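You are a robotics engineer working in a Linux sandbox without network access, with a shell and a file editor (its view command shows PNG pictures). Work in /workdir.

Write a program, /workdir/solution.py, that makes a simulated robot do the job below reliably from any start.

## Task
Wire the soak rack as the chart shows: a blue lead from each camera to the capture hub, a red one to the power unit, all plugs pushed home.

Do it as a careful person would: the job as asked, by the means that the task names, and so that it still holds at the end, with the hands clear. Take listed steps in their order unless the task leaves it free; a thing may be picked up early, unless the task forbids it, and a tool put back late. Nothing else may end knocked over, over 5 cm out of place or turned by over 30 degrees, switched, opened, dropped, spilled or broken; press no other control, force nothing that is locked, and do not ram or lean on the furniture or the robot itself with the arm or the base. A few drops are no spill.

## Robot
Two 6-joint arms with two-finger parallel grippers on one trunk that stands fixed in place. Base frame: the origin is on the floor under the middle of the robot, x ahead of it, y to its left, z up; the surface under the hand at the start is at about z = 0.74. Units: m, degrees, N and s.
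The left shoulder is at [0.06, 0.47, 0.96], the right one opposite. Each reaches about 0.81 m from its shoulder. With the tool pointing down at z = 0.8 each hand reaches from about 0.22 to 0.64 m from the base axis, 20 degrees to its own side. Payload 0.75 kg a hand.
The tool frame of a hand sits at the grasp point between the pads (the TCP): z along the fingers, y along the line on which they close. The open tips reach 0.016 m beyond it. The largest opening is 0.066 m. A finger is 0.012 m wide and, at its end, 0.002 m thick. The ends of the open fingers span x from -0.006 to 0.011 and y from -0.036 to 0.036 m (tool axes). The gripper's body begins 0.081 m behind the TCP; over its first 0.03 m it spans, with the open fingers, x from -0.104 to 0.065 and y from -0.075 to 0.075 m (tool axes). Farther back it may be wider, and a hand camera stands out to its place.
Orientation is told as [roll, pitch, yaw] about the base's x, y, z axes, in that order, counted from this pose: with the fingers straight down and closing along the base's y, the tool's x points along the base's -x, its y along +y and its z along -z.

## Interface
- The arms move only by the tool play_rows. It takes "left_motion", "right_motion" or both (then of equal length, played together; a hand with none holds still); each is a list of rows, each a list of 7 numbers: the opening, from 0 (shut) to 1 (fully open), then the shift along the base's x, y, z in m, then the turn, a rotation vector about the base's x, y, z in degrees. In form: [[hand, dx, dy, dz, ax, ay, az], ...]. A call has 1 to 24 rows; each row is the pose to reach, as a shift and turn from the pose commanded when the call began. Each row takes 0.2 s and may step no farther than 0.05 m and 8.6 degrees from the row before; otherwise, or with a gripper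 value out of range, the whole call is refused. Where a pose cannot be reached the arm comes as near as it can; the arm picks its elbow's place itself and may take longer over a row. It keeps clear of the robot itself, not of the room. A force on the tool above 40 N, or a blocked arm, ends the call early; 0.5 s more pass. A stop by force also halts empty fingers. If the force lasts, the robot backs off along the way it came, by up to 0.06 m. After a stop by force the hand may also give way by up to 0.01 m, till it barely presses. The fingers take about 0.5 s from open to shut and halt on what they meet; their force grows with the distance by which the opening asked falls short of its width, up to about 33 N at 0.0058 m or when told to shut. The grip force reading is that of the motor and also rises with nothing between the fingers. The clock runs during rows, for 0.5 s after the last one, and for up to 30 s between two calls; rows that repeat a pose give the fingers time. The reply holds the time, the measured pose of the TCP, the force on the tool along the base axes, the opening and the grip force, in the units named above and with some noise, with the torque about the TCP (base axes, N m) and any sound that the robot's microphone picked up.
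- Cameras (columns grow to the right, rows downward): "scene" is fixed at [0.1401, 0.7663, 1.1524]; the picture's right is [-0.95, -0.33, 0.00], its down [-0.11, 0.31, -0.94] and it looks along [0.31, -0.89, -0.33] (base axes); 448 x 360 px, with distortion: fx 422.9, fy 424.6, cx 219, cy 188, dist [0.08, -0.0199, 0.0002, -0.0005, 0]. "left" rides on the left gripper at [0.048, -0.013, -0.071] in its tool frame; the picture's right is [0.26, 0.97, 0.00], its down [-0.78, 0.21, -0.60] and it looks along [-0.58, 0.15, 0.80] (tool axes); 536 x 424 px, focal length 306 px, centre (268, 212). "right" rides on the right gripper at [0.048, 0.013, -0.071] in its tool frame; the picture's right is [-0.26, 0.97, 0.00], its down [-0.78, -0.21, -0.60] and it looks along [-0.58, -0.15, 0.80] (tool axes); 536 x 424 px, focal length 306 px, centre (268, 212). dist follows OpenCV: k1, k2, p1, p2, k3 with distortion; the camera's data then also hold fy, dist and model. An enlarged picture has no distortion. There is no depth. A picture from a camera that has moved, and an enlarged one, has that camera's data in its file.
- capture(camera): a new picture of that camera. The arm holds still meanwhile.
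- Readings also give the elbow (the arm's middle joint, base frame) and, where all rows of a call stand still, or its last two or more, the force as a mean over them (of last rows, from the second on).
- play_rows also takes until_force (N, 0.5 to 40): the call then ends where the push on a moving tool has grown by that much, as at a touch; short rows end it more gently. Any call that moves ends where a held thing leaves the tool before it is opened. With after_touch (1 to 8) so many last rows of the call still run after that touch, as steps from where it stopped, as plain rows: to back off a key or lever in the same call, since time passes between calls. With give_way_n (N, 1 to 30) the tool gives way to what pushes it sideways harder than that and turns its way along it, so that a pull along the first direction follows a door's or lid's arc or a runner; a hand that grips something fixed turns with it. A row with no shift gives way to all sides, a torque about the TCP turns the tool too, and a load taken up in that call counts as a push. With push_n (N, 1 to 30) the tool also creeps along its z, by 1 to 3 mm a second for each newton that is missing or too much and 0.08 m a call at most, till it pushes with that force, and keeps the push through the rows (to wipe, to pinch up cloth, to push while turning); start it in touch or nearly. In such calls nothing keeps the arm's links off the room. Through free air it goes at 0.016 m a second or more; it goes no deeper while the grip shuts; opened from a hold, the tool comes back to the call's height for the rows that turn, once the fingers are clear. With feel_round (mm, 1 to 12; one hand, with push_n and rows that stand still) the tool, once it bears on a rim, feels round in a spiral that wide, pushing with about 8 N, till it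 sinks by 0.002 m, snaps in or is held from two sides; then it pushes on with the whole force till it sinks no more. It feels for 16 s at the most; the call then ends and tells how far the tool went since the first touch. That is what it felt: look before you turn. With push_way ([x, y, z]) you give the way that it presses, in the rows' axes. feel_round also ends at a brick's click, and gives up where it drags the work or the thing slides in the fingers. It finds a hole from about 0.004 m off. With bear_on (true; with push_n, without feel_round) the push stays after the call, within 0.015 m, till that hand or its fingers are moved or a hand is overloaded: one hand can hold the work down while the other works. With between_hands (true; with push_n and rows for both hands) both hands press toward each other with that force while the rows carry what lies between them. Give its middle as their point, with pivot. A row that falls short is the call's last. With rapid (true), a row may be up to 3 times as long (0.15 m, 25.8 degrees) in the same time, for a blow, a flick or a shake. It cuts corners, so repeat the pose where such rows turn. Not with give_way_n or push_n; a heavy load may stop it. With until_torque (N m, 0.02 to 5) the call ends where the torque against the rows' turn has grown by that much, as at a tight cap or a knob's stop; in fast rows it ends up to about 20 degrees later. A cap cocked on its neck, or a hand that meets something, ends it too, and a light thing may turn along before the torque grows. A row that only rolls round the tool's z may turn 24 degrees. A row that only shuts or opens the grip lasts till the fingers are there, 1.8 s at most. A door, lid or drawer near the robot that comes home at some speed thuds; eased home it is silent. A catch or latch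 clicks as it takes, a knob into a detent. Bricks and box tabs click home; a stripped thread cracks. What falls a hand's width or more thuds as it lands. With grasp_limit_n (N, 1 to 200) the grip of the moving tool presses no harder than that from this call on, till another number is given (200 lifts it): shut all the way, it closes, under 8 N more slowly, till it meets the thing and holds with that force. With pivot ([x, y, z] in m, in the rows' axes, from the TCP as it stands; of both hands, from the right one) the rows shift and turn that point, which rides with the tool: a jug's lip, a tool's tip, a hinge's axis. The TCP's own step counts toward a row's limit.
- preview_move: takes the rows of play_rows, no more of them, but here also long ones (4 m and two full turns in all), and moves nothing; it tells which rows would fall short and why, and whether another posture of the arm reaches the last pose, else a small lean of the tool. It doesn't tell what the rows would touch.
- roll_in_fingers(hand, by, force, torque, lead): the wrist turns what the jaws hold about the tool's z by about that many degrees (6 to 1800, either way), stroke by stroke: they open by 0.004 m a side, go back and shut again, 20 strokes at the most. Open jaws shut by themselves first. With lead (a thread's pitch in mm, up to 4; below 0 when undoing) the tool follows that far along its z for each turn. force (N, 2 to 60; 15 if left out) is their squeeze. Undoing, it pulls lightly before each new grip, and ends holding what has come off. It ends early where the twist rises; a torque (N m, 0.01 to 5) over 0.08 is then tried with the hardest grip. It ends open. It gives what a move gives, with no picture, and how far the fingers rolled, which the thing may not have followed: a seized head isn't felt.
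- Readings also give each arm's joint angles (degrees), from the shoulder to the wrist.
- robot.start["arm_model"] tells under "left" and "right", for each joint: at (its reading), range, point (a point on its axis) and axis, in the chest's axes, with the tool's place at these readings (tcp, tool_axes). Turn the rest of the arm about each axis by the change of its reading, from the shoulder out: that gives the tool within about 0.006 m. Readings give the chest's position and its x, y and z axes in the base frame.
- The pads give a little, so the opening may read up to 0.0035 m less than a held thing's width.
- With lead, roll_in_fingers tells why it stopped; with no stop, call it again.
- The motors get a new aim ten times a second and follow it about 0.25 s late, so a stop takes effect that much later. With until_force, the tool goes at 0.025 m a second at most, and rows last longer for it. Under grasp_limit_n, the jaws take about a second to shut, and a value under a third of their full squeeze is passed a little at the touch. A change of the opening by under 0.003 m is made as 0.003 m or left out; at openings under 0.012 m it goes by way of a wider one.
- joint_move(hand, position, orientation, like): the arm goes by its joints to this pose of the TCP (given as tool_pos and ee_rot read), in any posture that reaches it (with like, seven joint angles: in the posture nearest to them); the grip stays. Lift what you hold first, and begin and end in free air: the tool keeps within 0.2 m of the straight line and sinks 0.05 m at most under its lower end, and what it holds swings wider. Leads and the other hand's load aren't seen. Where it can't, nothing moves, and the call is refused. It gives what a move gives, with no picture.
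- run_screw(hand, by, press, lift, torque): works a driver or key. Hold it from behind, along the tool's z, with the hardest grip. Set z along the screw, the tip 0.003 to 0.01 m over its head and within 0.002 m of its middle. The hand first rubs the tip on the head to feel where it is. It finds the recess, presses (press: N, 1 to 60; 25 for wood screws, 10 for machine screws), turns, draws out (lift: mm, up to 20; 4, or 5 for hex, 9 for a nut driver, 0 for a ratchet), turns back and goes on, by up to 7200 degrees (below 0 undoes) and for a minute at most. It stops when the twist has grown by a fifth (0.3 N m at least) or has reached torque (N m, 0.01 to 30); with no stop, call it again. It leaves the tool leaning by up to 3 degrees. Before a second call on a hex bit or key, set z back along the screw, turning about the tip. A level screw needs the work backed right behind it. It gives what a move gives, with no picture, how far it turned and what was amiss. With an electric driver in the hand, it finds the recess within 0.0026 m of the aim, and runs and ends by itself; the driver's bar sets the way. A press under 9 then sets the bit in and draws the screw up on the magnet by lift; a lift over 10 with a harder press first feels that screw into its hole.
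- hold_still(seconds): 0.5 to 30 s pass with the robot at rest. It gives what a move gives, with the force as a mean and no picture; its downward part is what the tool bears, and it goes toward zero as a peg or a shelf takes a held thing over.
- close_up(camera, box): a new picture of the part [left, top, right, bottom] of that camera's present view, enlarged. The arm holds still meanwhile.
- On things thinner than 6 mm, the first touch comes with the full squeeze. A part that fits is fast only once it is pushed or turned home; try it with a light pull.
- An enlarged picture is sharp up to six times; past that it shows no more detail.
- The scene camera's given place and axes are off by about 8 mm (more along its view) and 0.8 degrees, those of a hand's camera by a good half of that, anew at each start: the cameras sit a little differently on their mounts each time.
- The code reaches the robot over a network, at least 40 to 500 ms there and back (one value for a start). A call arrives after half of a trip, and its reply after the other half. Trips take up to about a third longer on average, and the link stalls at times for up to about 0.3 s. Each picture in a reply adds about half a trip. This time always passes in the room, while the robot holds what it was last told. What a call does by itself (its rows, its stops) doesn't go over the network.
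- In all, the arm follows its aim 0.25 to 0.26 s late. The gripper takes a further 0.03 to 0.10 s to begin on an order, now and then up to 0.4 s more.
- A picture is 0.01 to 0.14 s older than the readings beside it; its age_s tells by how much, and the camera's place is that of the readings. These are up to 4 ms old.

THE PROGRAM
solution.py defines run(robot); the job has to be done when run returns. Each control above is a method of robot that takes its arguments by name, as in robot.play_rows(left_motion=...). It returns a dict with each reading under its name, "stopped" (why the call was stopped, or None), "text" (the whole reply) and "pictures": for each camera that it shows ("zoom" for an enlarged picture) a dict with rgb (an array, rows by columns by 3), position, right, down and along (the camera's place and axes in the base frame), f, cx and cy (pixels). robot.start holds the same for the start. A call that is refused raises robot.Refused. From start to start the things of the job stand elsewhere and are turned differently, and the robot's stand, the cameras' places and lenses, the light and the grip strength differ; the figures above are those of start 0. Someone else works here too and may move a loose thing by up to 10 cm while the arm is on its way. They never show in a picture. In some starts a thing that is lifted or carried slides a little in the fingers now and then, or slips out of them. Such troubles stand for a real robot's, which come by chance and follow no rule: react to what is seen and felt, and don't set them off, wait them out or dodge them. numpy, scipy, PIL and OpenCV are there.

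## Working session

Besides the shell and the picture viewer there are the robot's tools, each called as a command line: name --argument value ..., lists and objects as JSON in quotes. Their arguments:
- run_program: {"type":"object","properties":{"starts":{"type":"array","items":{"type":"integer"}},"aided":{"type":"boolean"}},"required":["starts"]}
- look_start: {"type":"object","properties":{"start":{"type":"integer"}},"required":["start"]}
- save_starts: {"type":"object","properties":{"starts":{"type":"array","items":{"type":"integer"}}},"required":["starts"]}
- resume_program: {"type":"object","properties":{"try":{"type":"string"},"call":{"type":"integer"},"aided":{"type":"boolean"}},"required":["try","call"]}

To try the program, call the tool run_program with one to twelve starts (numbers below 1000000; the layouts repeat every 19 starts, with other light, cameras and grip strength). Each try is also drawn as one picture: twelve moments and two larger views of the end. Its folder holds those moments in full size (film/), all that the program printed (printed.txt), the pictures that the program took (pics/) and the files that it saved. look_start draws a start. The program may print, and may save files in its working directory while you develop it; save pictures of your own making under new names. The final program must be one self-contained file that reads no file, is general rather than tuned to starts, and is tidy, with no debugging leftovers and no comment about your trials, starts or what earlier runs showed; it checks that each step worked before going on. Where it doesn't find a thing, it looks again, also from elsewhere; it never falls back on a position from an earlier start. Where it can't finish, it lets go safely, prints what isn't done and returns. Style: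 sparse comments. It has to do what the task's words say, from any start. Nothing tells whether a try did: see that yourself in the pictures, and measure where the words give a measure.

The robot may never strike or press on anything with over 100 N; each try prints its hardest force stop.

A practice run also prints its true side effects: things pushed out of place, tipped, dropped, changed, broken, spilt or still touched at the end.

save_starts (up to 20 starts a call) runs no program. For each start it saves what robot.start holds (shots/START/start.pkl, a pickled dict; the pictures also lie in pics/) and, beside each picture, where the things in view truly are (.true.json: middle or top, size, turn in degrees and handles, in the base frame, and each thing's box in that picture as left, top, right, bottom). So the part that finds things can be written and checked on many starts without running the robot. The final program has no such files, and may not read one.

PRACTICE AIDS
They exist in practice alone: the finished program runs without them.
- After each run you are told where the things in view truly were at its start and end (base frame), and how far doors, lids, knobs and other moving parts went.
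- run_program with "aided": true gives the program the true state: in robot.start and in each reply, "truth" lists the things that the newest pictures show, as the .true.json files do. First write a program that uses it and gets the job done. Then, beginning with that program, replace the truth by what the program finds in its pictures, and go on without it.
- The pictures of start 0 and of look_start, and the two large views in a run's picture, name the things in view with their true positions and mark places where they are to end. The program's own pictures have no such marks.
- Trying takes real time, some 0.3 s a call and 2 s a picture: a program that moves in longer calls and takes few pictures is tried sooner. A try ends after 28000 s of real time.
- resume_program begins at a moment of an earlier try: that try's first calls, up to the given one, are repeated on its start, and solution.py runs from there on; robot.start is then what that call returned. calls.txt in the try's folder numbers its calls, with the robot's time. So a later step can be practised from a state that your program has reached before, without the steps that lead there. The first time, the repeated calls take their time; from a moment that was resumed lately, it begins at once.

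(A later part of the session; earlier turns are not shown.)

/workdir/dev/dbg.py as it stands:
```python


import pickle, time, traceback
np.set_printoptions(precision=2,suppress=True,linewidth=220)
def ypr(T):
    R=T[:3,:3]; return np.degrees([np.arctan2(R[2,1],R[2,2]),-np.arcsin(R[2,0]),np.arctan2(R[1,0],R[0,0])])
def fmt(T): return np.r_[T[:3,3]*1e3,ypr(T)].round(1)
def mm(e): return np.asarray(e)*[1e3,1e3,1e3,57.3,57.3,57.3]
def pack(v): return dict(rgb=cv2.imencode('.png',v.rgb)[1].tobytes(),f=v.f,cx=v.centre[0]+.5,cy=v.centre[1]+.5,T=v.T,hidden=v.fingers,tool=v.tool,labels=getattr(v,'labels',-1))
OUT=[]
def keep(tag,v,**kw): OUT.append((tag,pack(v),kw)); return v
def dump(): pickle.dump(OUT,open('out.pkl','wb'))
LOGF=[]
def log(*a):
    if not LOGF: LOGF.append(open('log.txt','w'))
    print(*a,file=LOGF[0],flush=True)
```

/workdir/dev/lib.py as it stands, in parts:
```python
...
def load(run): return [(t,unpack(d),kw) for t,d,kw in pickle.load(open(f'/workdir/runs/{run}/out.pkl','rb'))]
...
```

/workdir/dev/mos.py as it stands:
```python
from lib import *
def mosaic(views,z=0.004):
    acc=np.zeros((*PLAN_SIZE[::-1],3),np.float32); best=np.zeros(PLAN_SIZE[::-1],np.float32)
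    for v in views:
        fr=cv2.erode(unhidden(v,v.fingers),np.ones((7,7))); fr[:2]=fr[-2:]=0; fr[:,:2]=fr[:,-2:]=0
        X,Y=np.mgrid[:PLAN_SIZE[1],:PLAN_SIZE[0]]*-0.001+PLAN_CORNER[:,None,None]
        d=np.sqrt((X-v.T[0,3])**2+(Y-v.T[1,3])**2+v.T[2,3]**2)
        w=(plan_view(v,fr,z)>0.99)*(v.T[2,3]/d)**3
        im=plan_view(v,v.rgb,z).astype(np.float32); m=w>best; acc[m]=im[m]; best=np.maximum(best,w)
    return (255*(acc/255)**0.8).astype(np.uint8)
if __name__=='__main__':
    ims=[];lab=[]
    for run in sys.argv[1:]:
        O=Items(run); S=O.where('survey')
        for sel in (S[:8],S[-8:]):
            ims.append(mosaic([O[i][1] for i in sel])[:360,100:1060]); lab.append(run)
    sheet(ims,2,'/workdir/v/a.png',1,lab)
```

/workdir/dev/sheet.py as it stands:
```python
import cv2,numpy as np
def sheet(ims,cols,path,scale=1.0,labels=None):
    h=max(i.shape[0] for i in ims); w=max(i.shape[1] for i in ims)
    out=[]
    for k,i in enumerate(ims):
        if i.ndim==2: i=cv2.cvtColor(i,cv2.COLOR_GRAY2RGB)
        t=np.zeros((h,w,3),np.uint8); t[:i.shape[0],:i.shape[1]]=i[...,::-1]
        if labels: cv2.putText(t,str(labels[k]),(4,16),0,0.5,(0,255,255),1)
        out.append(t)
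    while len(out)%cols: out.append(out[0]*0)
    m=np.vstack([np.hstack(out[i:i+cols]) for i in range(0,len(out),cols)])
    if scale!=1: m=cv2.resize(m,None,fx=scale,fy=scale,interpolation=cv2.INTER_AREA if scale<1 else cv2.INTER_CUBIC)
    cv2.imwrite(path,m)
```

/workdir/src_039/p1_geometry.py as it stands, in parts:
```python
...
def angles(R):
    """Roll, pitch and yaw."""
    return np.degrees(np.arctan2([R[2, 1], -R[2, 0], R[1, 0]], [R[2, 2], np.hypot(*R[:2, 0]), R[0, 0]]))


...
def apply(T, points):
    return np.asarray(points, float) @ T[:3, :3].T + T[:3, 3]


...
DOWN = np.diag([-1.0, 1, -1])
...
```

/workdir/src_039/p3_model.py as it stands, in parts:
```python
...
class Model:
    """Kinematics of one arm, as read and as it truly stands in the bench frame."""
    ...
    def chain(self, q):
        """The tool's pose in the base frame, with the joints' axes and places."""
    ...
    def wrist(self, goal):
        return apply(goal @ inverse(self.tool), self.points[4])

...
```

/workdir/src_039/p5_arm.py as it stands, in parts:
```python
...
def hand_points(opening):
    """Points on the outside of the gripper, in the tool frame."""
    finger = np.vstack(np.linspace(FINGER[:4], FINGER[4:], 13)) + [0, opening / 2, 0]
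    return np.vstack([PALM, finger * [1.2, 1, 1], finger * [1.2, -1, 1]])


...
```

```bash
cd /workdir/dev; cat > t56.py <<'E'
from lib import *
import re,collections
R,st=pickle.load(open('/workdir/runs/042_start222/scan.pkl','rb'))
M={s:Model(st,s) for s in ('left','right')}
rows=[]
for s,G,q,t in R:
    m=M[s]; sg=1 if s=='left' else -1
    w=m.wrist(G); P=apply(G,hand_points(.028)); k=P[:,0].argmin(); cam=(G@m.mount)[:3,3]
    T,ax,pts=m.chain(q)
    rows.append((('short' in t),s,G[:3,3],angles(G[:3,:3]@DOWN),w,P[k],cam,pts[2],t,np.degrees(q)))
for r in rows:
    if r[0]: print(r[1][0],'tcp',(r[2]*1e3).round(),'ang',r[3].round(),'wrist',(r[4]*1e3).round(),'palm',(r[5]*1e3).round(),'cam',(r[6]*1e3).round(),'q',r[9].round(),re.findall(r'short by \S+ m',r[8]),re.findall(r'row \d+',r[8])[:1])
print()
ok=sorted([r for r in rows if not r[0]],key=lambda r:r[4][0])[:25]
for r in ok: print(r[1][0],'tcp',(r[2]*1e3).round(),'ang',r[3].round(),'wrist',(r[4]*1e3).round(),'palm',(r[5]*1e3).round(),'cam',(r[6]*1e3).round())
E
python3 t56.py
```

```text
l tcp [263. -42. 794.] ang [ 31.  -7. -51.] wrist [171. -92. 964.] palm [138. -57. 817.] cam [192. -30. 842.] q [ 79.  60.  49. -30.  83.  37.] ['short by 0.011 m'] ['row 8']
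l tcp [300.   3. 757.] ang [ -16.   17. -163.] wrist [260. -65. 940.] palm [163.  15. 819.] cam [326.   4. 840.] q [ 69.  62.  50. -18.  84. -87.] ['short by 0.008 m'] ['row 8']
l tcp [273. 100. 759.] ang [ -25.   20. -163.] wrist [238.   2. 929.] palm [136.  94. 822.] cam [300.  89. 841.] q [ 69.  49.  79. -20.  78. -81.] ['short by 0.021 m'] ['row 8']
l tcp [271. 149. 800.] ang [ 21. -33.  -3.] wrist [166.  82. 956.] palm [163. 195. 850.] cam [195. 115. 825.] q [ 75.  32. 108. -42.  61. 106.] ['short by 0.004 m'] ['row 8']
l tcp [277. -63. 768.] ang [-38. -29.  51.] wrist [134. -46. 907.] palm [151. -45. 753.] cam [204. -99. 800.] q [ 82.  55.  72. -57.  56. 158.] ['short by 0.018 m'] ['row 8']
l tcp [284.  99. 757.] ang [-20. -40.  26.] wrist [146. 110. 901.] palm [167. 152. 754.] cam [204.  74. 780.] q [ 77.  37. 115. -77.  43. 161.] ['short by 0.012 m'] ['row 8']
l tcp [272. -50. 763.] ang [  35.  -14. -112.] wrist [180.  29. 922.] palm [136. -98. 810.] cam [247.  24. 800.] q [ 75.  43.  93. -61.  23.  20.] ['short by 0.028 m'] ['row 8']
l tcp [ 265. -107.  771.] ang [-34.   8.  59.] wrist [180. -29. 934.] palm [ 141. -104.  804.] cam [ 220. -125.  843.] q [ 77.  50.  75. -40.  31. 169.] ['short by 0.027 m'] ['row 8']
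l tcp [264.  15. 763.] ang [-19. -21.   7.] wrist [191.  72. 940.] palm [174. 102. 789.] cam [193.  18. 813.] q [ 72.  36. 104. -43.  23. 113.] ['short by 0.006 m'] ['row 8']
l tcp [295. 164. 756.] ang [  -2.   19. -164.] wrist [235. 140. 945.] palm [154. 198. 801.] cam [314. 181. 839.] q [ 62.  30. 115. -32.  38. -75.] ['short by 0.017 m'] ['row 8']
r tcp [272. -15. 770.] ang [-23. -24.  22.] wrist [172.  28. 938.] palm [162.  49. 785.] cam [194.  -4. 806.] q [ 77.  49.  76. -35.  66.  78.] ['short by 0.006 m'] ['row 8']
r tcp [262. -79. 818.] ang [-24. -38.  46.] wrist [ 126. -102.  962.] palm [135. -64. 812.] cam [ 181. -104.  836.] q [ 80.  27. 115. -68.  45.  97.] ['short by 0.008 m'] ['row 8']
r tcp [265. -21. 796.] ang [-31.   3. 101.] wrist [163. -33. 967.] palm [141.  62. 822.] cam [227. -74. 852.] q [ 77.  36.  96. -43.  45.   5.] ['short by 0.021 m'] ['row 8']
r tcp [ 269. -348.  769.] ang [-38.  -5.  43.] wrist [ 174. -268.  925.] palm [ 146. -314.  780.] cam [ 194. -344.  813.] q [ 61.  21. 146. -65.  43.  79.] ['short by 0.006 m'] ['row 8']
r tcp [274. -15. 784.] ang [ -3.  24. 166.] wrist [191.  -6. 965.] palm [132. -61. 811.] cam [284. -35. 867.] q [ 74.  41.  86. -31.  53. -74.] ['short by 0.01 m'] ['row 8']
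r tcp [268. -40. 811.] ang [-31. -24.  45.] wrist [145. -14. 967.] palm [142. -15. 812.] cam [187. -52. 841.] q [ 79.  38.  91. -46.  61.  69.] ['short by 0.005 m'] ['row 8']
r tcp [ 261. -270.  767.] ang [-15. -43. -34.] wrist [ 181. -155.  909.] palm [ 137. -249.  795.] cam [ 212. -200.  783.] q [ 69.  32. 123. -41.  61. 141.] ['short by 0.011 m'] ['row 8']
r tcp [271.   3. 762.] ang [ 25. -39. -70.] wrist [152.  82. 902.] palm [148.  40. 753.] cam [226.  73. 786.] q [ 80.  63.  55. -41.  86. 153.] ['short by 0.031 m'] ['row 8']
r tcp [271.  44. 784.] ang [-14. -24.  30.] wrist [179.  46. 961.] palm [152.  83. 813.] cam [195.  35. 825.] q [ 77.  50.  69. -32.  59.  66.] ['short by 0.003 m'] ['row 8']

r tcp [ 263. -310.  879.] ang [ 16. -43. -11.] wrist [ 125. -339. 1020.] palm [ 159. -386.  877.] cam [ 179. -301.  900.]
l tcp [285. -32. 855.] ang [ 45. -33. -73.] wrist [128.  -0. 974.] palm [163.  -9. 823.] cam [210.  12. 863.]
r tcp [268.  47. 841.] ang [-40. -19.  58.] wrist [135.  73. 987.] palm [141.  49. 834.] cam [190.  26. 870.]
l tcp [301. 165. 817.] ang [ 50. -33. -59.] wrist [135. 146. 925.] palm [180. 152. 778.] cam [217. 185. 820.]
l tcp [265. 164. 833.] ang [  36.   16. -103.] wrist [139. 147. 988.] palm [135.  85. 824.] cam [221. 208. 894.]
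r tcp [ 284. -119.  877.] ang [-35. -35.  63.] wrist [ 140. -152. 1011.] palm [ 158. -130.  859.] cam [ 208. -157.  891.]
l tcp [ 274. -112.  837.] ang [-25. -33.  36.] wrist [ 144. -102.  988.] palm [151. -75. 836.] cam [ 199. -144.  868.]
r tcp [ 292. -181.  859.] ang [-27. -39.  43.] wrist [ 148. -192.  997.] palm [ 166. -156.  848.] cam [ 208. -199.  874.]
l tcp [294. 289. 843.] ang [ 38. -32. -42.] wrist [150. 255. 976.] palm [174. 251. 824.] cam [209. 294. 857.]
l tcp [266.  46. 838.] ang [-15. -33.  15.] wrist [ 151.   70. 1000.] palm [158. 114. 851.] cam [187.  31. 872.]
r tcp [305.   8. 874.] ang [-43. -29.  64.] wrist [ 152.    5. 1002.] palm [180.   2. 850.] cam [226. -22. 889.]
r tcp [282. -97. 799.] ang [  7. -39. -17.] wrist [156. -85. 953.] palm [ 167. -151.  813.] cam [205. -70. 825.]
l tcp [284. 301. 870.] ang [ 45. -26. -32.] wrist [157. 213. 996.] palm [176. 239. 845.] cam [200. 283. 885.]
r tcp [289.  -1. 802.] ang [ 14. -40.  -6.] wrist [160. -38. 950.] palm [183.  63. 834.] cam [206.   2. 827.]
l tcp [266. -39. 815.] ang [-19. -27.  26.] wrist [160. -18. 984.] palm [150.  13. 832.] cam [193. -62. 856.]
r tcp [ 302. -133.  805.] ang [ 26. -41. -53.] wrist [161. -92. 941.] palm [ 175. -135.  793.] cam [237. -80. 826.]
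r tcp [288. -98. 769.] ang [  3. -45. -30.] wrist [162. -36. 911.] palm [ 162. -115.  779.] cam [220. -47. 787.]
r tcp [297.   5. 801.] ang [-30. -33.  36.] wrist [163.  31. 947.] palm [177.  48. 794.] cam [214.   2. 822.]
l tcp [280. 182. 834.] ang [ 15. -32. -24.] wrist [165. 177. 998.] palm [163. 133. 849.] cam [198. 185. 863.]
l tcp [277. -92. 794.] ang [  8. -38. -42.] wrist [166. -31. 949.] palm [149. -93. 808.] cam [201. -55. 817.]
r tcp [270.  72. 830.] ang [ -2. -39.  37.] wrist [168.   1. 986.] palm [144.  73. 851.] cam [197.  34. 856.]
l tcp [265. -32. 839.] ang [  36.   -4. -119.] wrist [ 168.   35. 1000.] palm [121. -69. 868.] cam [245.  39. 885.]
r tcp [312. -48. 831.] ang [ 38. -34. -38.] wrist [168. -90. 962.] palm [194. -94. 810.] cam [233. -28. 858.]
l tcp [316. 245. 839.] ang [-25. -41.  38.] wrist [170. 238. 975.] palm [193. 279. 828.] cam [240. 209. 859.]
l tcp [311. -92. 820.] ang [-36. -34.  34.] wrist [170. -44. 954.] palm [196. -39. 801.] cam [ 230. -108.  847.]
```

```bash
cd /workdir/dev; ls ../runs/039_start212/pics | grep png | sort -n | awk -F_ '$1>=560 && $1<1100' | tr '\n' ' ' | sed 's/.png//g; s/_right/r/g; s/_left/l/g; s/_zoom/z/g'
```

```text
575r 576z 579l 580z 582l 583z 596l 597z 613l 614z 618r 619z 622r 624r 626r 628r 631r 633r 636l 638l 640l 642l 644l 646l 649r 650z 652r 653z 668r 669z 682r 683z 698r 699z 701r 702z 704r 705z 715r 716z 719r 720z 735r 736z 739r 740z 742r 744r 746r 748r 750r 752r 755l 757l 759l 761l 763l 765l 768r 769z 771r 772z 775r 776z 778r 779z 781r 783r 785r 787r 789r 791r 794l 796l 798l 800l 802l 804l 807r 808z 811r 812z 814r 815z 817r 818z 821r 822z 824r 826r 828r 830r 832r 834r 837l 839l 841l 843l 845l 847l 851r 852z 854r 855z 857r 858z 860r 861z 863r 865r 867r 869r 871r 873r 876l 878l 880l 882l 884l 886l 890r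 891z 893r 894z 896r 897z 899r 900z 903r 904z 906r 908r 910r 912r 914r 916r 919l 921l 923l 925l 927l 929l 933r 934z 936r 937z 939r 940z 942r 943z 945r 947r 949r 951r 953r 955r 958l 960l 962l 964l 966l 968l 971r 972z 975r 977r 978z 993r 994z 996r 997z 1009r 1010z 1013r 1014z 1017r 1018z 1034r 1035z 1038l 1039z 1041l 1042z 1054l 1055z 1070l 1071z 1073l 1074z 1077l 1079l 1080z 1098r 1099z 
```

```bash
cd /workdir; ls; cmp solution.py solution_039.py && echo same; wc -l src/*.py solution.py; ls shots | sort -n | tr '\n' ' '
```

```text
clean.sh
dev
lay.py
mk.sh
mont.py
pics
runs
shots
solution.py
solution_039.py
src
src_016
src_019
src_028
src_031
src_037
src_038
src_039
start0
v
same
   126 src/p1_geometry.py
   187 src/p2_bench.py
   154 src/p3_model.py
   295 src/p4_plugs.py
   215 src/p5_arm.py
   343 src/p6_plan.py
   532 src/p7_job.py
  1817 solution.py
  3669 total
0 1 2 3 4 5 6 7 8 9 10 11 12 13 14 15 16 17 18 19 20 21 22 23 24 25 26 27 28 29 30 31 32 33 34 39 41 43 61 62 70 81 100 101 102 103 104 209 210 211 212 213 214 215 216 217 218 219 220 
```

save_starts --starts '[221,222,223,224,225,226,227,230,232,236,238,239]'

```text
shots/221: start.pkl, pics/000_scene.true.json, pics/000_right.true.json, pics/000_left.true.json
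shots/222: start.pkl, pics/000_scene.true.json, pics/000_right.true.json, pics/000_left.true.json
shots/223: start.pkl, pics/000_scene.true.json, pics/000_right.true.json, pics/000_left.true.json
shots/224: start.pkl, pics/000_scene.true.json, pics/000_right.true.json, pics/000_left.true.json
shots/225: start.pkl, pics/000_scene.true.json, pics/000_right.true.json, pics/000_left.true.json
shots/226: start.pkl, pics/000_scene.true.json, pics/000_right.true.json, pics/000_left.true.json
shots/227: start.pkl, pics/000_scene.true.json, pics/000_right.true.json, pics/000_left.true.json
shots/230: start.pkl, pics/000_scene.true.json, pics/000_right.true.json, pics/000_left.true.json
shots/232: start.pkl, pics/000_scene.true.json, pics/000_right.true.json, pics/000_left.true.json
shots/236: start.pkl, pics/000_scene.true.json, pics/000_right.true.json, pics/000_left.true.json
shots/238: start.pkl, pics/000_scene.true.json, pics/000_right.true.json, pics/000_left.true.json
shots/239: start.pkl, pics/000_scene.true.json, pics/000_right.true.json, pics/000_left.true.json
```

```bash
cd /workdir/dev; time OMP_NUM_THREADS=1 python3 endmos.py $(cd ../runs; ls -d 041_*) 2>&1 | tail -30
```

```text
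real	1m5.120s
user	2m4.855s
sys	0m1.634s
```

```bash
cd /workdir; cat src/p5_arm.py src/p6_plan.py
```

```text
# Moving an arm

FULL_OPENING = 0.066
TRUNK_FRONT = 0.165
STIFFNESS = 1.3 * np.array([43, 265, 227, 78, 37, 10.4])
UNITS = np.array([1, 1, 1] + [180 / np.pi] * 3)
FINGERTIP = np.array([0.003, 0, 0.016])
FINGER = np.array([[x, y, z] for z, xs, ys in ((0.0168, (-0.0035, 0.0095), (0.0, 0.0035)),
                                               (-0.055, (-0.017, 0.021), (0.006, 0.033)))
                   for x in xs for y in ys])
PALM = np.array([[x, y, -0.081] for x in np.linspace(-0.104, 0.065, 7) for y in (-0.075, 0, 0.075)])
HEELS = np.array([[0.065, 0, -0.081], [0, 0.075, -0.081], [0, -0.075, -0.081]])


class Failed(Exception):
    """A step did not work."""


def tool(place, pitch=0, yaw=0, roll=0):
    """A tool pose; a pitch below zero leans the fingers forward."""
    return pose(euler(roll, 0, yaw) @ euler(0, pitch, 0) @ DOWN, place)


def between(start, goal, shares):
    """Tool poses on the way to a goal; the hand turns by way of straight ahead, as the wrist must."""
    swing = np.radians([0, 0, heading(goal[:3, :3] @ DOWN) - heading(start[:3, :3] @ DOWN)])
    tilt = rotvec((rot(swing) @ start[:3, :3]).T @ goal[:3, :3])
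    return [pose(rot(share * swing) @ start[:3, :3] @ rot(share * tilt),
                 start[:3, 3] + share * (goal - start)[:3, 3]) for share in shares]


@functools.cache
def hand_points(opening):
    """Points on the outside of the gripper, in the tool frame."""
    finger = np.vstack(np.linspace(FINGER[:4], FINGER[4:], 13)) + [0, opening / 2, 0]
    return np.vstack([PALM, finger * [1.2, 1, 1], finger * [1.2, -1, 1]])


class Arm:
    """Drives the soft joints to poses in the bench frame, allowing for sag and friction."""

    def __init__(self, robot, side):
        self.robot, self.side = robot, side
        self.sign = 1 if side == "left" else -1
        self.model = Model(robot.start, side)
        self.grip = 1.0
        self.snapped = self.popped = False
        self.note(robot.start)
        self.rest, self.bias = self.q.copy(), np.zeros(6)
        self.guess_aim()

    def guess_aim(self):
        """At the start and after a stop, the pose that the robot is told to hold is not known."""
        self.way, self.trim = np.zeros((2, 6))
        self.aim = self.q + self.lag(self.q, self.way) + self.bias
        self.adrift = True

    def anchor(self, aim):
        """Makes an aim the robot's commanded pose, which rows can only shift."""
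        T = self.model.read(aim)[0]
        with contextlib.suppress(self.robot.Refused):
            self.note(self.robot.joint_move(hand=self.side, position=T[:3, 3].tolist(),
                                            orientation=angles(T[:3, :3] @ DOWN).tolist(),
                                            like=np.insert(np.degrees(aim), 2, 0).tolist()))
            self.aim, self.adrift = aim, False
            if self.reply["stopped"]:
                self.guess_aim()
            log('      anchor', self.side, np.degrees(self.q - self.aim), self.reply['stopped'])  #D

    def note(self, reply):
        self.reply = reply
        q = np.radians(self.reading("joint angles"))[JOINTS]
        self.q, _ = self.model.solve(read_pose(reply, self.side), q, self.model.read)
        heard = "".join(line for line in reply["text"].splitlines() if line.startswith("heard"))
        self.snapped |= "snap" in heard or "click" in heard
        self.popped |= "pop" in heard

    def reading(self, name):
        return self.reply[f"{self.side}_{name}"]

    @property
    def T(self):
        return self.model.true(self.q)[0]

    def lag(self, q, way):
        """How far the joints trail their aims when they move that way."""
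        shoulder, elbow, wrist = self.model.loads(*self.model.chain(q))
        friction = np.array([0.07, 0.1 * shoulder, 0.42, 0.18, 0.2, 0.22])
        return np.radians(way * friction + [0, -0.25 * shoulder, -0.4 * elbow, 0, 1.5 * wrist, 0])

    def ease(self, goal, opening=0.028):
        """Degrees by which a pose stays clear of joint limits, full stretch and a straight wrist."""
        if self.model.stretch(goal) > 0.605 or apply(goal, HEELS)[:, 2].min() < 0.024:
            return -90
        points = np.vstack([apply(goal, hand_points(opening)), self.model.wrist(goal)])
        if ((points[:, None] > BOXES[:, 0]) & (points[:, None] < BOXES[:, 1] + 0.004)).all(2).any():
            return -90
        if apply(inverse(self.model.base()), points)[:, 0].min() < TRUNK_FRONT:
            return -90
        q, error = self.model.solve(goal, self.rest, self.model.true)
        d = np.degrees(q)
        room = np.degrees(np.abs(self.model.limits - q[:, None])).min()
        return -90 if error > 1e-4 else min(room, (d[2] - 20) / 2, d[4] * np.cos(q[3]))

    def play(self, aims):
        """Sends aims for the joints as rows, with more put in wherever a row would be too long."""
        rows = [self.aim]
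        for aim in aims:
            step = twist(self.model.read(aim)[0], self.model.read(rows[-1])[0])
            count = int(max(norm(step[:3]) / 0.045, norm(step[3:]) / 0.125)) + 1
            rows.extend(np.linspace(rows[-1], aim, count + 1)[1:])
        for k in range(1, len(rows), 24):
            first = self.model.read(self.aim)[0]
            motion = [[self.grip, *(twist(self.model.read(row)[0], first) * UNITS).tolist()]
                      for row in rows[k:k + 24]]
            self.note(self.robot.play_rows(**{f"{self.side}_motion": motion}))
            self.aim = rows[k:k + 24][-1]
            if 'heard' in self.reply['text']: log('      ', [l for l in self.reply['text'].splitlines() if l.startswith('heard')])  #D
            if self.reply["stopped"] or "out of reach" in self.reply["text"]:
                log('      STOP', (self.reply['stopped'] or self.reply['text'][self.reply['text'].find('out of reach'):])[:170], fmt(self.T), self.reading('ft_force'))  #D
                self.guess_aim()
                raise Failed(f"the {self.side} arm {self.reply['stopped'] or 'fell short'}")

    def route(self, goals, pace):
        """Joint angles for each row of a straight path through the goals, with a soft end."""
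        path, times, last = [self.q], [0], self.T
        for goal in goals:
            whole = twist(goal, last)
            count = int(max(norm(whole[:3]) / 0.015, norm(whole[3:]) / 0.06)) + 1
            for T in between(last, goal, np.arange(1, count + 1) / count):
                q, error = self.model.solve(T, path[-1], self.model.true)
                if error > 0.015:
                    raise Failed(f"a pose is out of the {self.side} arm's reach")
                times.append(times[-1] + max(norm(whole[:3]) / count / pace, 1e-6,
                                             norm(whole[3:]) / count / 0.08,
                                             np.abs(q - path[-1]).max() / 0.1))
                path.append(q)
            last = goal
        count = int(np.ceil(times[-1])) + (3 if times[-1] > 2 else 1)
        speeds = np.minimum(np.minimum(np.arange(1, count + 1) / 2, np.arange(count, 0, -1) / 4), 1)
        at = np.cumsum(speeds) / speeds.sum() * times[-1]
        return np.array([np.interp(at, times, joint) for joint in np.transpose(path)]).T

    def go(self, *goals, pace=0.03, steady=False):
        """Moves through the goals; steady keeps each joint leaning on its friction as it was."""
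        path = self.route(goals, pace)
        far = np.abs(path[-1] - self.q).max() > 0.25
        aims, last = [], self.q
        for k, q in enumerate(path, 1):
            turning = (np.abs(q - last) > 8e-4) & (not steady)
            self.way = np.where(turning, np.sign(q - last), self.way)
            last = np.where(turning, q, last)
            aims.append(q + self.lag(q, self.way) + self.bias + self.trim * (1 - far * k / len(path)))
        self.play(aims + aims[-1:])
        if self.adrift:
            return self.anchor(self.aim)
        T, J = self.model.true(self.q)
        J = J * np.array([1, 1, 1, 0.2, 0.2, 0.2])[:, None]
        error = twist(goals[-1], T) * [1, 1, 1, 0.2, 0.2, 0.2]
        miss = np.clip(np.linalg.solve(J.T @ J + 0.002 * np.eye(6), J.T @ error), -0.02, 0.02)
        if far:
            self.bias, self.trim = self.bias + 0.15 * miss, 0.3 * miss
        else:
            self.trim = np.clip(self.trim + 0.6 * miss, -0.03, 0.03)

    def settle(self, goal, within, tries=3):
        for _ in range(tries):
            error = twist(goal, self.T)
            if norm(error[:3]) < within and norm(error[3:]) < 20 * within:
                return
            self.go(goal, pace=0.005)

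    def lean(self, direction):
        """Readies the joints' friction for a slow move that way."""
        speeds = np.linalg.lstsq(self.model.true(self.q)[1], [*direction, 0, 0, 0], rcond=None)[0]
        self.way = np.clip(speeds / 0.4, -1, 1)

    def press(self, goal, force, point):
        """Moves toward the goal with the aims set so far beyond it that they bear a force along x."""
        q, _ = self.model.solve(goal, self.q, self.model.true)
        T, J = self.model.true(q)
        push = np.array([force, 0, 0])
        load = J.T @ np.r_[push, np.cross(point - T[:3, 3], push)] / STIFFNESS
        aim = q + self.lag(q, self.way) + self.bias + self.trim + load
        count = int(np.abs(aim - self.aim).max() / 0.015) + 2
        self.play([*np.linspace(self.aim, aim, count + 1)[1:], aim])

    def slacken(self):
        """Takes all load off the hand where it stands."""
        self.way = np.zeros(6)
        self.press(self.T, 0, self.T[:3, 3])

    def set_opening(self, width):
        self.grip = float(min(1, width / FULL_OPENING))
        self.play([self.aim] * 3)

    def look(self):
        picture = self.robot.capture(camera=self.side)["pictures"][self.side]
        self.view = self.model.view(picture, self.q)
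        self.view.tool = self.view.T @ inverse(self.model.lens())
        finger = FINGER + [0, self.reading("opening") / 2, 0]
        self.view.fingers = [apply(self.view.tool, finger * [1, side, 1])
                             for side in (-self.sign, self.sign)]  # the nearer one first
        return self.view

    def zoom(self, point, factor=3):
        """An enlarged picture around a point; look() comes first."""
        half = self.view.size / 2 / factor
        centre = np.clip(self.view.project(point), half, self.view.size - half)
        box = [int(v) for v in (*(centre - half), *(centre + half))]
        view = View(self.robot.close_up(camera=self.side, box=box)["pictures"]["zoom"], self.view.T)
        view.tool, view.fingers = self.view.tool, self.view.fingers
        return view


# Planning

GRIP_AT, NECK_AT = -0.0145, -0.037
PITCHES = (-22, -18, -26, -15, -30, -34, -38, -42)
ON_EDGE = 45
SPAN = 0.33
ROW_X = -0.184  # where plugs wait, behind the bows of the finished cables
LANES = np.arange(-0.40, 0.401, 0.01)
LANE_STEP = 9


class Plug:
    def __init__(self, colour, T):
        self.colour, self.T = colour, T
        self.mate = self.socket = None
        self.name = f"{colour} plug"
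        self.seated = False
        self.fumbles = self.misses = self.presses = 0

    @property
    def in_socket(self):
        return self.T[2, 3] > 0.025 and self.T[0, 3] > -METAL

    @property
    def roll(self):
        return roll_of(self.T) if self.colour == "blue" else 0

    def hull(self):
        return apply(self.T, np.vstack(PARTS[self.colour][:2])[::7] * [1, 1.3, 1.4])


def shifted(T, x=0.0, y=0.0, z=0.0):
    return moved(T, np.array([x, y, z]))


def upright(T, roll=0):
    """A plug's pose with another roll."""
    return pose(euler(roll, *angles(T)[1:]), T[:3, 3])


def grasp_pose(T, pitch, along=GRIP_AT, turn=0, roll=0):
    """Takes a plug by its sides, with the fingertips level with its underside."""
    R = euler(roll, 0, heading(T)) @ tool([0, 0, 0], pitch, turn)[:3, :3]
    tip = apply(T, [along, 0, 0])
    tilt = abs(np.sin(np.radians(roll)))
    floor = 0.0008 + 0.014 * tilt if along > -BODY else 0.005 * tilt
    up = upright(T, roll)[:3, 2]
    tip = tip + up * max(-0.0052, floor - tip[2])
    tip[2] += 0.0053 * abs(np.sin(np.radians(pitch)))
    return pose(R, tip - R @ FINGERTIP)


class Hold(NamedTuple):
    """A way to take a plug: which arm, how the hand stands to it, and by its body or its neck."""
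    arm: Arm
    pitch: float
    turn: float = 0
    lean: float = 0
    by_neck: bool = False

    def roll(self, T):
        """How far the hand follows a rolled plug; the closing fingers do the rest."""
        roll = roll_of(T)
        return 0 if self.by_neck else np.clip(roll - np.clip(roll, -10, 10), -30, 30)

    def pose(self, T, along=None):
        along = along or (NECK_AT if self.by_neck else GRIP_AT)
        return grasp_pose(T, self.pitch, along, self.turn, self.lean + self.roll(T))

    def held(self, plug):
        """The plug's pose in the hand once the fingers have closed."""
        keeps_roll = self.by_neck and plug.colour == "blue"
        roll = roll_of(plug.T, self.lean) if keeps_roll else self.roll(plug.T)
        return inverse(self.pose(plug.T)) @ upright(plug.T, roll)

    def ease(self, T):
        return self.arm.ease(self.pose(T), 0.006 if self.by_neck else 0.028)

    def lays(self, plug, T):
        """Whether the arm, holding a plug so, can lay it at T."""
        return resting_pose(self.arm, plug, self.held(plug), T, (), 4) is not None

    def fouls(self, T, plugs):
        """Whether the fingers would touch another plug that is in its socket."""
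        openings = (0.006, 0.012) if self.by_neck else (0.012, 0.028)
        points = apply(self.pose(T), np.vstack([hand_points(opening) for opening in openings]))
        apart = [(points - plug.T[:3, 3]).T for plug in plugs if plug.in_socket and plug.T is not T]
        return any(((x > -0.04) & (np.abs(y) < 0.01) & (z < 0.008)).any() for x, y, z in apart)


def list_holds(arms, plug, plugs, by_neck, turn=0):
    """The ways to take a plug off the table, the plainest first."""
    if abs(wrap(heading(plug.T) + turn)) > 165 or abs(plug.roll) > ON_EDGE and not by_neck:
        return []
    leans = sorted((0, 15, -15, 28, -28, 38, -38) if by_neck else (0,),
                   key=lambda lean: np.hypot(lean, (plug.roll - lean + 90) % 180 - 90))
    pitches = (0, 12) if by_neck and turn else (-20, -10, -30, 0, -40, 12)
    holds = [Hold(arm, pitch, turn, lean, by_neck) for lean in leans for pitch in pitches for arm in arms]
    return [hold for hold in holds if hold.ease(plug.T) > 3 and not hold.fouls(plug.T, plugs)]


def best_seat(arm, plug, held):
    """Ease and tool pose with the plug home; a round plug may go in with the hand leaning."""
    seats = []
    for roll in (0, 12, 24) if plug.colour == "red" else (0,):
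        seat = plug.socket @ pose(euler(-arm.sign * roll, 0, 0)) @ inverse(held)
        seats.append((min(arm.ease(seat), 14) - 0.05 * roll, seat))
    return max(seats, key=lambda seat: seat[0])


def plan_direct(arms, plug, T):
    """The hold that takes a plug from this pose to its socket, if any."""
    if abs(heading(T)) > 155 or abs(roll_of(T)) > ON_EDGE:
        return None
    best, plan = 4, None
    for arm, pitch in itertools.product(arms, PITCHES):
        hold = Hold(arm, pitch + angles(T)[1])
        penalty = 0.15 * abs(pitch - PITCHES[0])
        if 14 - penalty > best and hold.ease(T) > best + penalty:
            held = inverse(hold.pose(T)) @ upright(T, hold.roll(T))
            ease = min(hold.ease(T), best_seat(arm, plug, held)[0])
            if ease - penalty > best:
                best, plan = ease - penalty, hold
    return plan


def free_places(arms, plug, clutter, yaws=(0, 25, -25), at_least=0.0):
    """Places to lay a plug, free and near ones first, from where it can go on even if it swings."""
    clear = cv2.distanceTransform((clutter < 0.5).astype(np.uint8), cv2.DIST_L2, 5) * 0.001
    here, places = middle(plug.T), []
    for x, y, yaw in itertools.product(np.arange(-0.125, -0.21, -0.015), np.arange(-0.36, 0.37, 0.015), yaws):
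        T = lying(plug.colour, x, y, yaw)
        way = norm((middle(T) - here)[:2])
        if way < at_least or plug.mate.seated and norm(T[:3, 3] - plug.mate.T[:3, 3]) > SPAN:
            continue
        cells = (PLAN_CORNER - apply(T, [[-0.026, 0, 0], [-0.014, 0, 0], [0.004, 0, 0]])[:, :2]) * 1000
        crowding = max(0, 0.022 - clear[tuple(cells.astype(int).T)].min())
        places.append((20 * crowding + way + 0.001 * abs(yaw), x, y, yaw))
    twisted = np.clip(plug.roll, -40, 40)
    for swing, roll in ((35, twisted), (15, twisted), (0, 0)):
        for _, x, y, yaw in sorted(places):
            sprung = np.clip(heading(plug.T), yaw - 1.5 * swing, yaw + 1.5 * swing)
            if all(plan_direct(arms, plug, upright(lying(plug.colour, x, y, landed), roll))
                   for landed in {sprung, yaw, yaw - swing, yaw + swing}):
                yield lying(plug.colour, x, y, yaw)


def grounded(plug, held, hand):
    """The tool's pose at the height where the held plug or a fingertip is just above the table."""
    return shifted(hand, z=max(0.001 - lowest(plug.colour, hand @ held), 0.005 - apply(hand, FINGERTIP)[2]))


def resting_pose(arm, plug, held, T, tilts=range(-50, 71, 10), margin=2):
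    """The tool's pose that lays a held plug at T, as flat as the arm can; None if it cannot."""
    for tilt, roll in sorted(itertools.product((*tilts, angles(plug.T)[1]), (0, 10, -10, 20, -20)), key=norm):
        goal = grounded(plug, held, varied(T, roll=roll, pitch=tilt) @ inverse(held))
        if arm.ease(goal) > margin:
            return goal
    return None


def plan_relay(arms, plug, plugs, clutter, neck_first):
    """The hold and the free place that bring a plug into better reach."""
    for by_neck, turn in itertools.product((neck_first, not neck_first), (0, 180)):
        holds = list_holds(arms, plug, plugs, by_neck, turn)
        yaws = np.sign(heading(plug.T)) * np.array([30, 70]) if turn else (0, 25, -25)
        for T in free_places(arms, plug, clutter, yaws, 0.03) if holds else ():
            for hold in holds:
                if hold.lays(plug, T):
                    return hold, T
    raise Failed("it lies out of reach")


def pair_up(plugs):
    """Untouched leads lie folded, with their two plugs side by side."""
    def cost(a, b):
        x, y, _ = apply(inverse(a.T), b.T[:3, 3])
        turn = wrap(heading(a.T) - heading(b.T))
        return np.log1p((x / 0.006) ** 2 + ((abs(y) - 0.048) / 0.004) ** 2 + (turn / 8) ** 2)

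    def pairings(rest):
        if not rest:
            yield []
        for other in rest[1:]:
            for more in pairings([plug for plug in rest[1:] if plug is not other]):
                yield [(rest[0], other), *more]

    leads = min(pairings(plugs), key=lambda leads: sum(cost(a, b) + cost(b, a) for a, b in leads))
    for a, b in leads:
        a.mate, b.mate = b, a
    return leads


def assign(leads, colour, ports):
    """Gives each lead the camera whose sockets lie nearest, left plug to left socket."""
    box = {"blue": "hub", "red": "power unit"}[colour]
    wires = [sorted([(bay_y(camera, colour), f"camera {camera}"),
                     (port_y(colour, ports[camera]), f"{box} port {ports[camera]}")]) for camera in CAMERAS]
    leads = [sorted(lead, key=lambda plug: plug.T[1, 3]) for lead in leads]
    costs = [[abs(lane_of(lead) - wire[0][0]) ** 3 + abs(lane_of(lead) - wire[1][0]) ** 3 for wire in wires]
             for lead in leads]
    for i, j in zip(*linear_sum_assignment(costs)):
        for plug, (y, name) in zip(leads[i], wires[j]):
            plug.socket, plug.name = pose(None, [0, y, SOCKET_Z]), f"{colour} plug for {name}"


def work_order(leads, middle_y):
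    """The plugs lead by lead: inner leads first, but last those whose slack will loop far back."""
    def rank(lead):
        span = abs(lead[0].socket[1, 3] - lead[1].socket[1, 3])
        return span < 0.2, abs(lane_of(lead) - middle_y)

    def upset(first):
        """A lead's first plug should neither cross over the second nor drag it."""
        y, goal, mate = first.T[1, 3], first.socket[1, 3], first.mate.T[1, 3]
        beyond = np.sign(y - mate) * (goal - mate)
        return 25 * max(0, 0.02 - beyond) + 10 * max(0, beyond - 0.25) + abs(goal - y)

    return [plug for lead in sorted(leads, key=rank) for plug in sorted(lead, key=upset)]


def lane_of(lead, along=0):
    return np.mean([apply(plug.T, [along, 0, 0])[1] for plug in lead])


def out_of_the_way(plug):
    """Whether a plug lies where no finished cable will come."""
    return plug.T[0, 3] < ROW_X + 0.03 or abs(plug.T[1, 3]) > 0.325


def squeeze(poses, others):
    """How far plugs at the other poses, with their cables, reach into these plugs' finger room."""
    def axis(T, end):
        return T[:2, 3] + np.arange(0, end, -0.01)[:, None] * T[:2, 0]

    return sum(max(0, 0.024 - norm(axis(T, -BODY)[:, None] - axis(other, -0.2), axis=2).min())
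               for T in poses for other in others) / 0.024


def lane_poses(lead, y):
    side = np.sign(lead[0].T[1, 3] - lead[1].T[1, 3])
    return [lying(plug.colour, ROW_X, y + aside * side, 0) for plug, aside in zip(lead, (0.023, -0.023))]


def share_lanes(costs):
    """The lane for each lead, a lane's width apart, at the least cost in all."""
    @functools.cache
    def fill(rest, first):
        if not rest or first >= len(LANES):
            return 1e6 * len(rest), ()
        options = [fill(rest, first + 1)]
        for k in rest:
            cost, lanes = fill(rest - {k}, first + LANE_STEP)
            options.append((cost + costs[k][first], ((k, first), *lanes)))
        return min(options)

    return fill(frozenset(range(len(costs))), 0)[1]


def plan_tidying(leads, done):
    """The next lead to draw back into a lane of its own, as its plugs and their new poses."""
    poses = [[plug.T for plug in lead] for lead in leads]
    blocks = np.array([[squeeze(b, a) * (a is not b) for b in poses] for a in poses])
    costs, stays = [], []
    for k, lead in enumerate(leads):
        hemmed = [T for j in np.flatnonzero(blocks[k] > 0.25) for T in poses[j]]
        move = 1 + ((LANES - lane_of(lead, -0.05)) / 0.05) ** 2
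        move += [10 * squeeze(hemmed, lane_poses(lead, y)) for y in LANES]
        here = np.clip(lane_of(lead, min(0, ROW_X - poses[k][0][0, 3])), LANES[0], LANES[-1])
        stay = ((LANES - here) / 0.015) ** 2
        settled = all(map(out_of_the_way, lead)) and not hemmed
        stays.append((stay < move) & (stay < 2) & settled | (done.count(lead) > 2 - settled))
        costs.append(np.where(stays[k], stay, move))
    moves = []
    for k, lane in share_lanes(costs):
        if not stays[k][lane]:
            goals = lane_poses(leads[k], LANES[lane])
            others = [T for other in poses if other is not poses[k] for T in other]
            trouble = 2 * blocks[:, k].sum() + squeeze(goals, others) + squeeze(others, goals)
            moves.append((round(trouble, 1), 2 * done.count(leads[k]) - LANES[lane], k, goals))
    if not moves:
        return None, []
    _, _, k, goals = min(moves)
    way = np.mean([T[1, 3] for T in goals]) - lane_of(leads[k], ROW_X - poses[k][0][0, 3])
    return leads[k], sorted(zip(leads[k], goals), key=lambda move: -way * move[1][1, 3])


def plan_shift(arms, plug, T, neck_first=False):
    """The hold that takes a plug from where it lies to another pose on the table, if any."""
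    for by_neck in (neck_first, not neck_first):
        for margin, hold in itertools.product((8, 3), list_holds(arms, plug, [], by_neck)):
            if min(hold.ease(plug.T), hold.ease(T)) > margin and hold.lays(plug, T):
                return hold
    return None


def coloured(view):
    return np.maximum(tint(view.smooth, "blue"), tint(view.smooth, "red")) > 0.09


def clutter_map(views, plug):
    """Plan of the table that marks all but the bare mat and this plug; later views count most."""
    clutter = np.zeros(PLAN_SIZE[::-1], np.float32)
    for view in views:
        free = unhidden(view, view.fingers)
        marked = plan_view(view, free * coloured(view) * unhidden(view, [plug.hull()]))
        clutter = np.where(plan_view(view, free) > 0.9, marked, clutter)
    return clutter


def choose_grip(view, plug, by_neck):
    """Where along a plug and how wide the fingers come down clear of other leads, and how clear."""
    own = [apply(plug.T, part * [1.03, 1.1, 1.15] + [0.0005, 0, 0])
           for part in PARTS[plug.colour][:3 if by_neck else 2]]
    foreign = coloured(view) * unhidden(view, own + view.fingers)
    R = euler(0, 0, heading(plug.T))
    origin = plug.T[:3, 3] + R @ [-0.06, -0.04, -0.001]
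    flat = view.flatten(foreign, origin, R[:, 1] / 2000, R[:, 0] / 2000, (161, 161))
    clear = cv2.distanceTransform((flat < 0.5).astype(np.uint8), cv2.DIST_L2, 5) / 2000
    x, y = np.mgrid[:161, :161] / 2000 - np.array([0.06, 0.04])[:, None, None]
    if by_neck:
        best, half, places, gaps = NECK_AT, 0.003, NECK_AT - np.arange(9) / 1000, (0.005, 0.0035, 0.0025)
    else:
        best, half = GRIP_AT, SIZES[plug.colour][0] / 2
        places, gaps = -0.012 - np.arange(13) / 1000, (0.007, 0.005, 0.0035)
    options = []
    for along, gap in itertools.product(places, gaps):
        swept = (np.abs(x - along) < 0.0055) & (np.abs(y) > half + 0.001) & (np.abs(y) < half + gap + 0.0025)
        room = clear[swept].min() - 0.01 * (clear[swept] == 0).mean()
        options.append((min(room, 0.005) - 0.15 * abs(along - best) + 0.3 * gap,
                        along, 2 * (half + gap), room))
    return max(options)[1:]


def in_sight(view, plug):
    return sample(unhidden(view, view.fingers), view.project(plug.hull())[None]).mean() > 0.4


def needs_neck(view, plug):
    """Whether a plug is so hemmed in that it had better be drawn out by its neck."""
    body, neck = (choose_grip(view, plug, by_neck)[2] for by_neck in (False, True))
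    log('  room', round(body * 1e3, 1), round(neck * 1e3, 1), plug.fumbles)  #D
    return (body < min(-0.001, neck)) != plug.fumbles % 2
```

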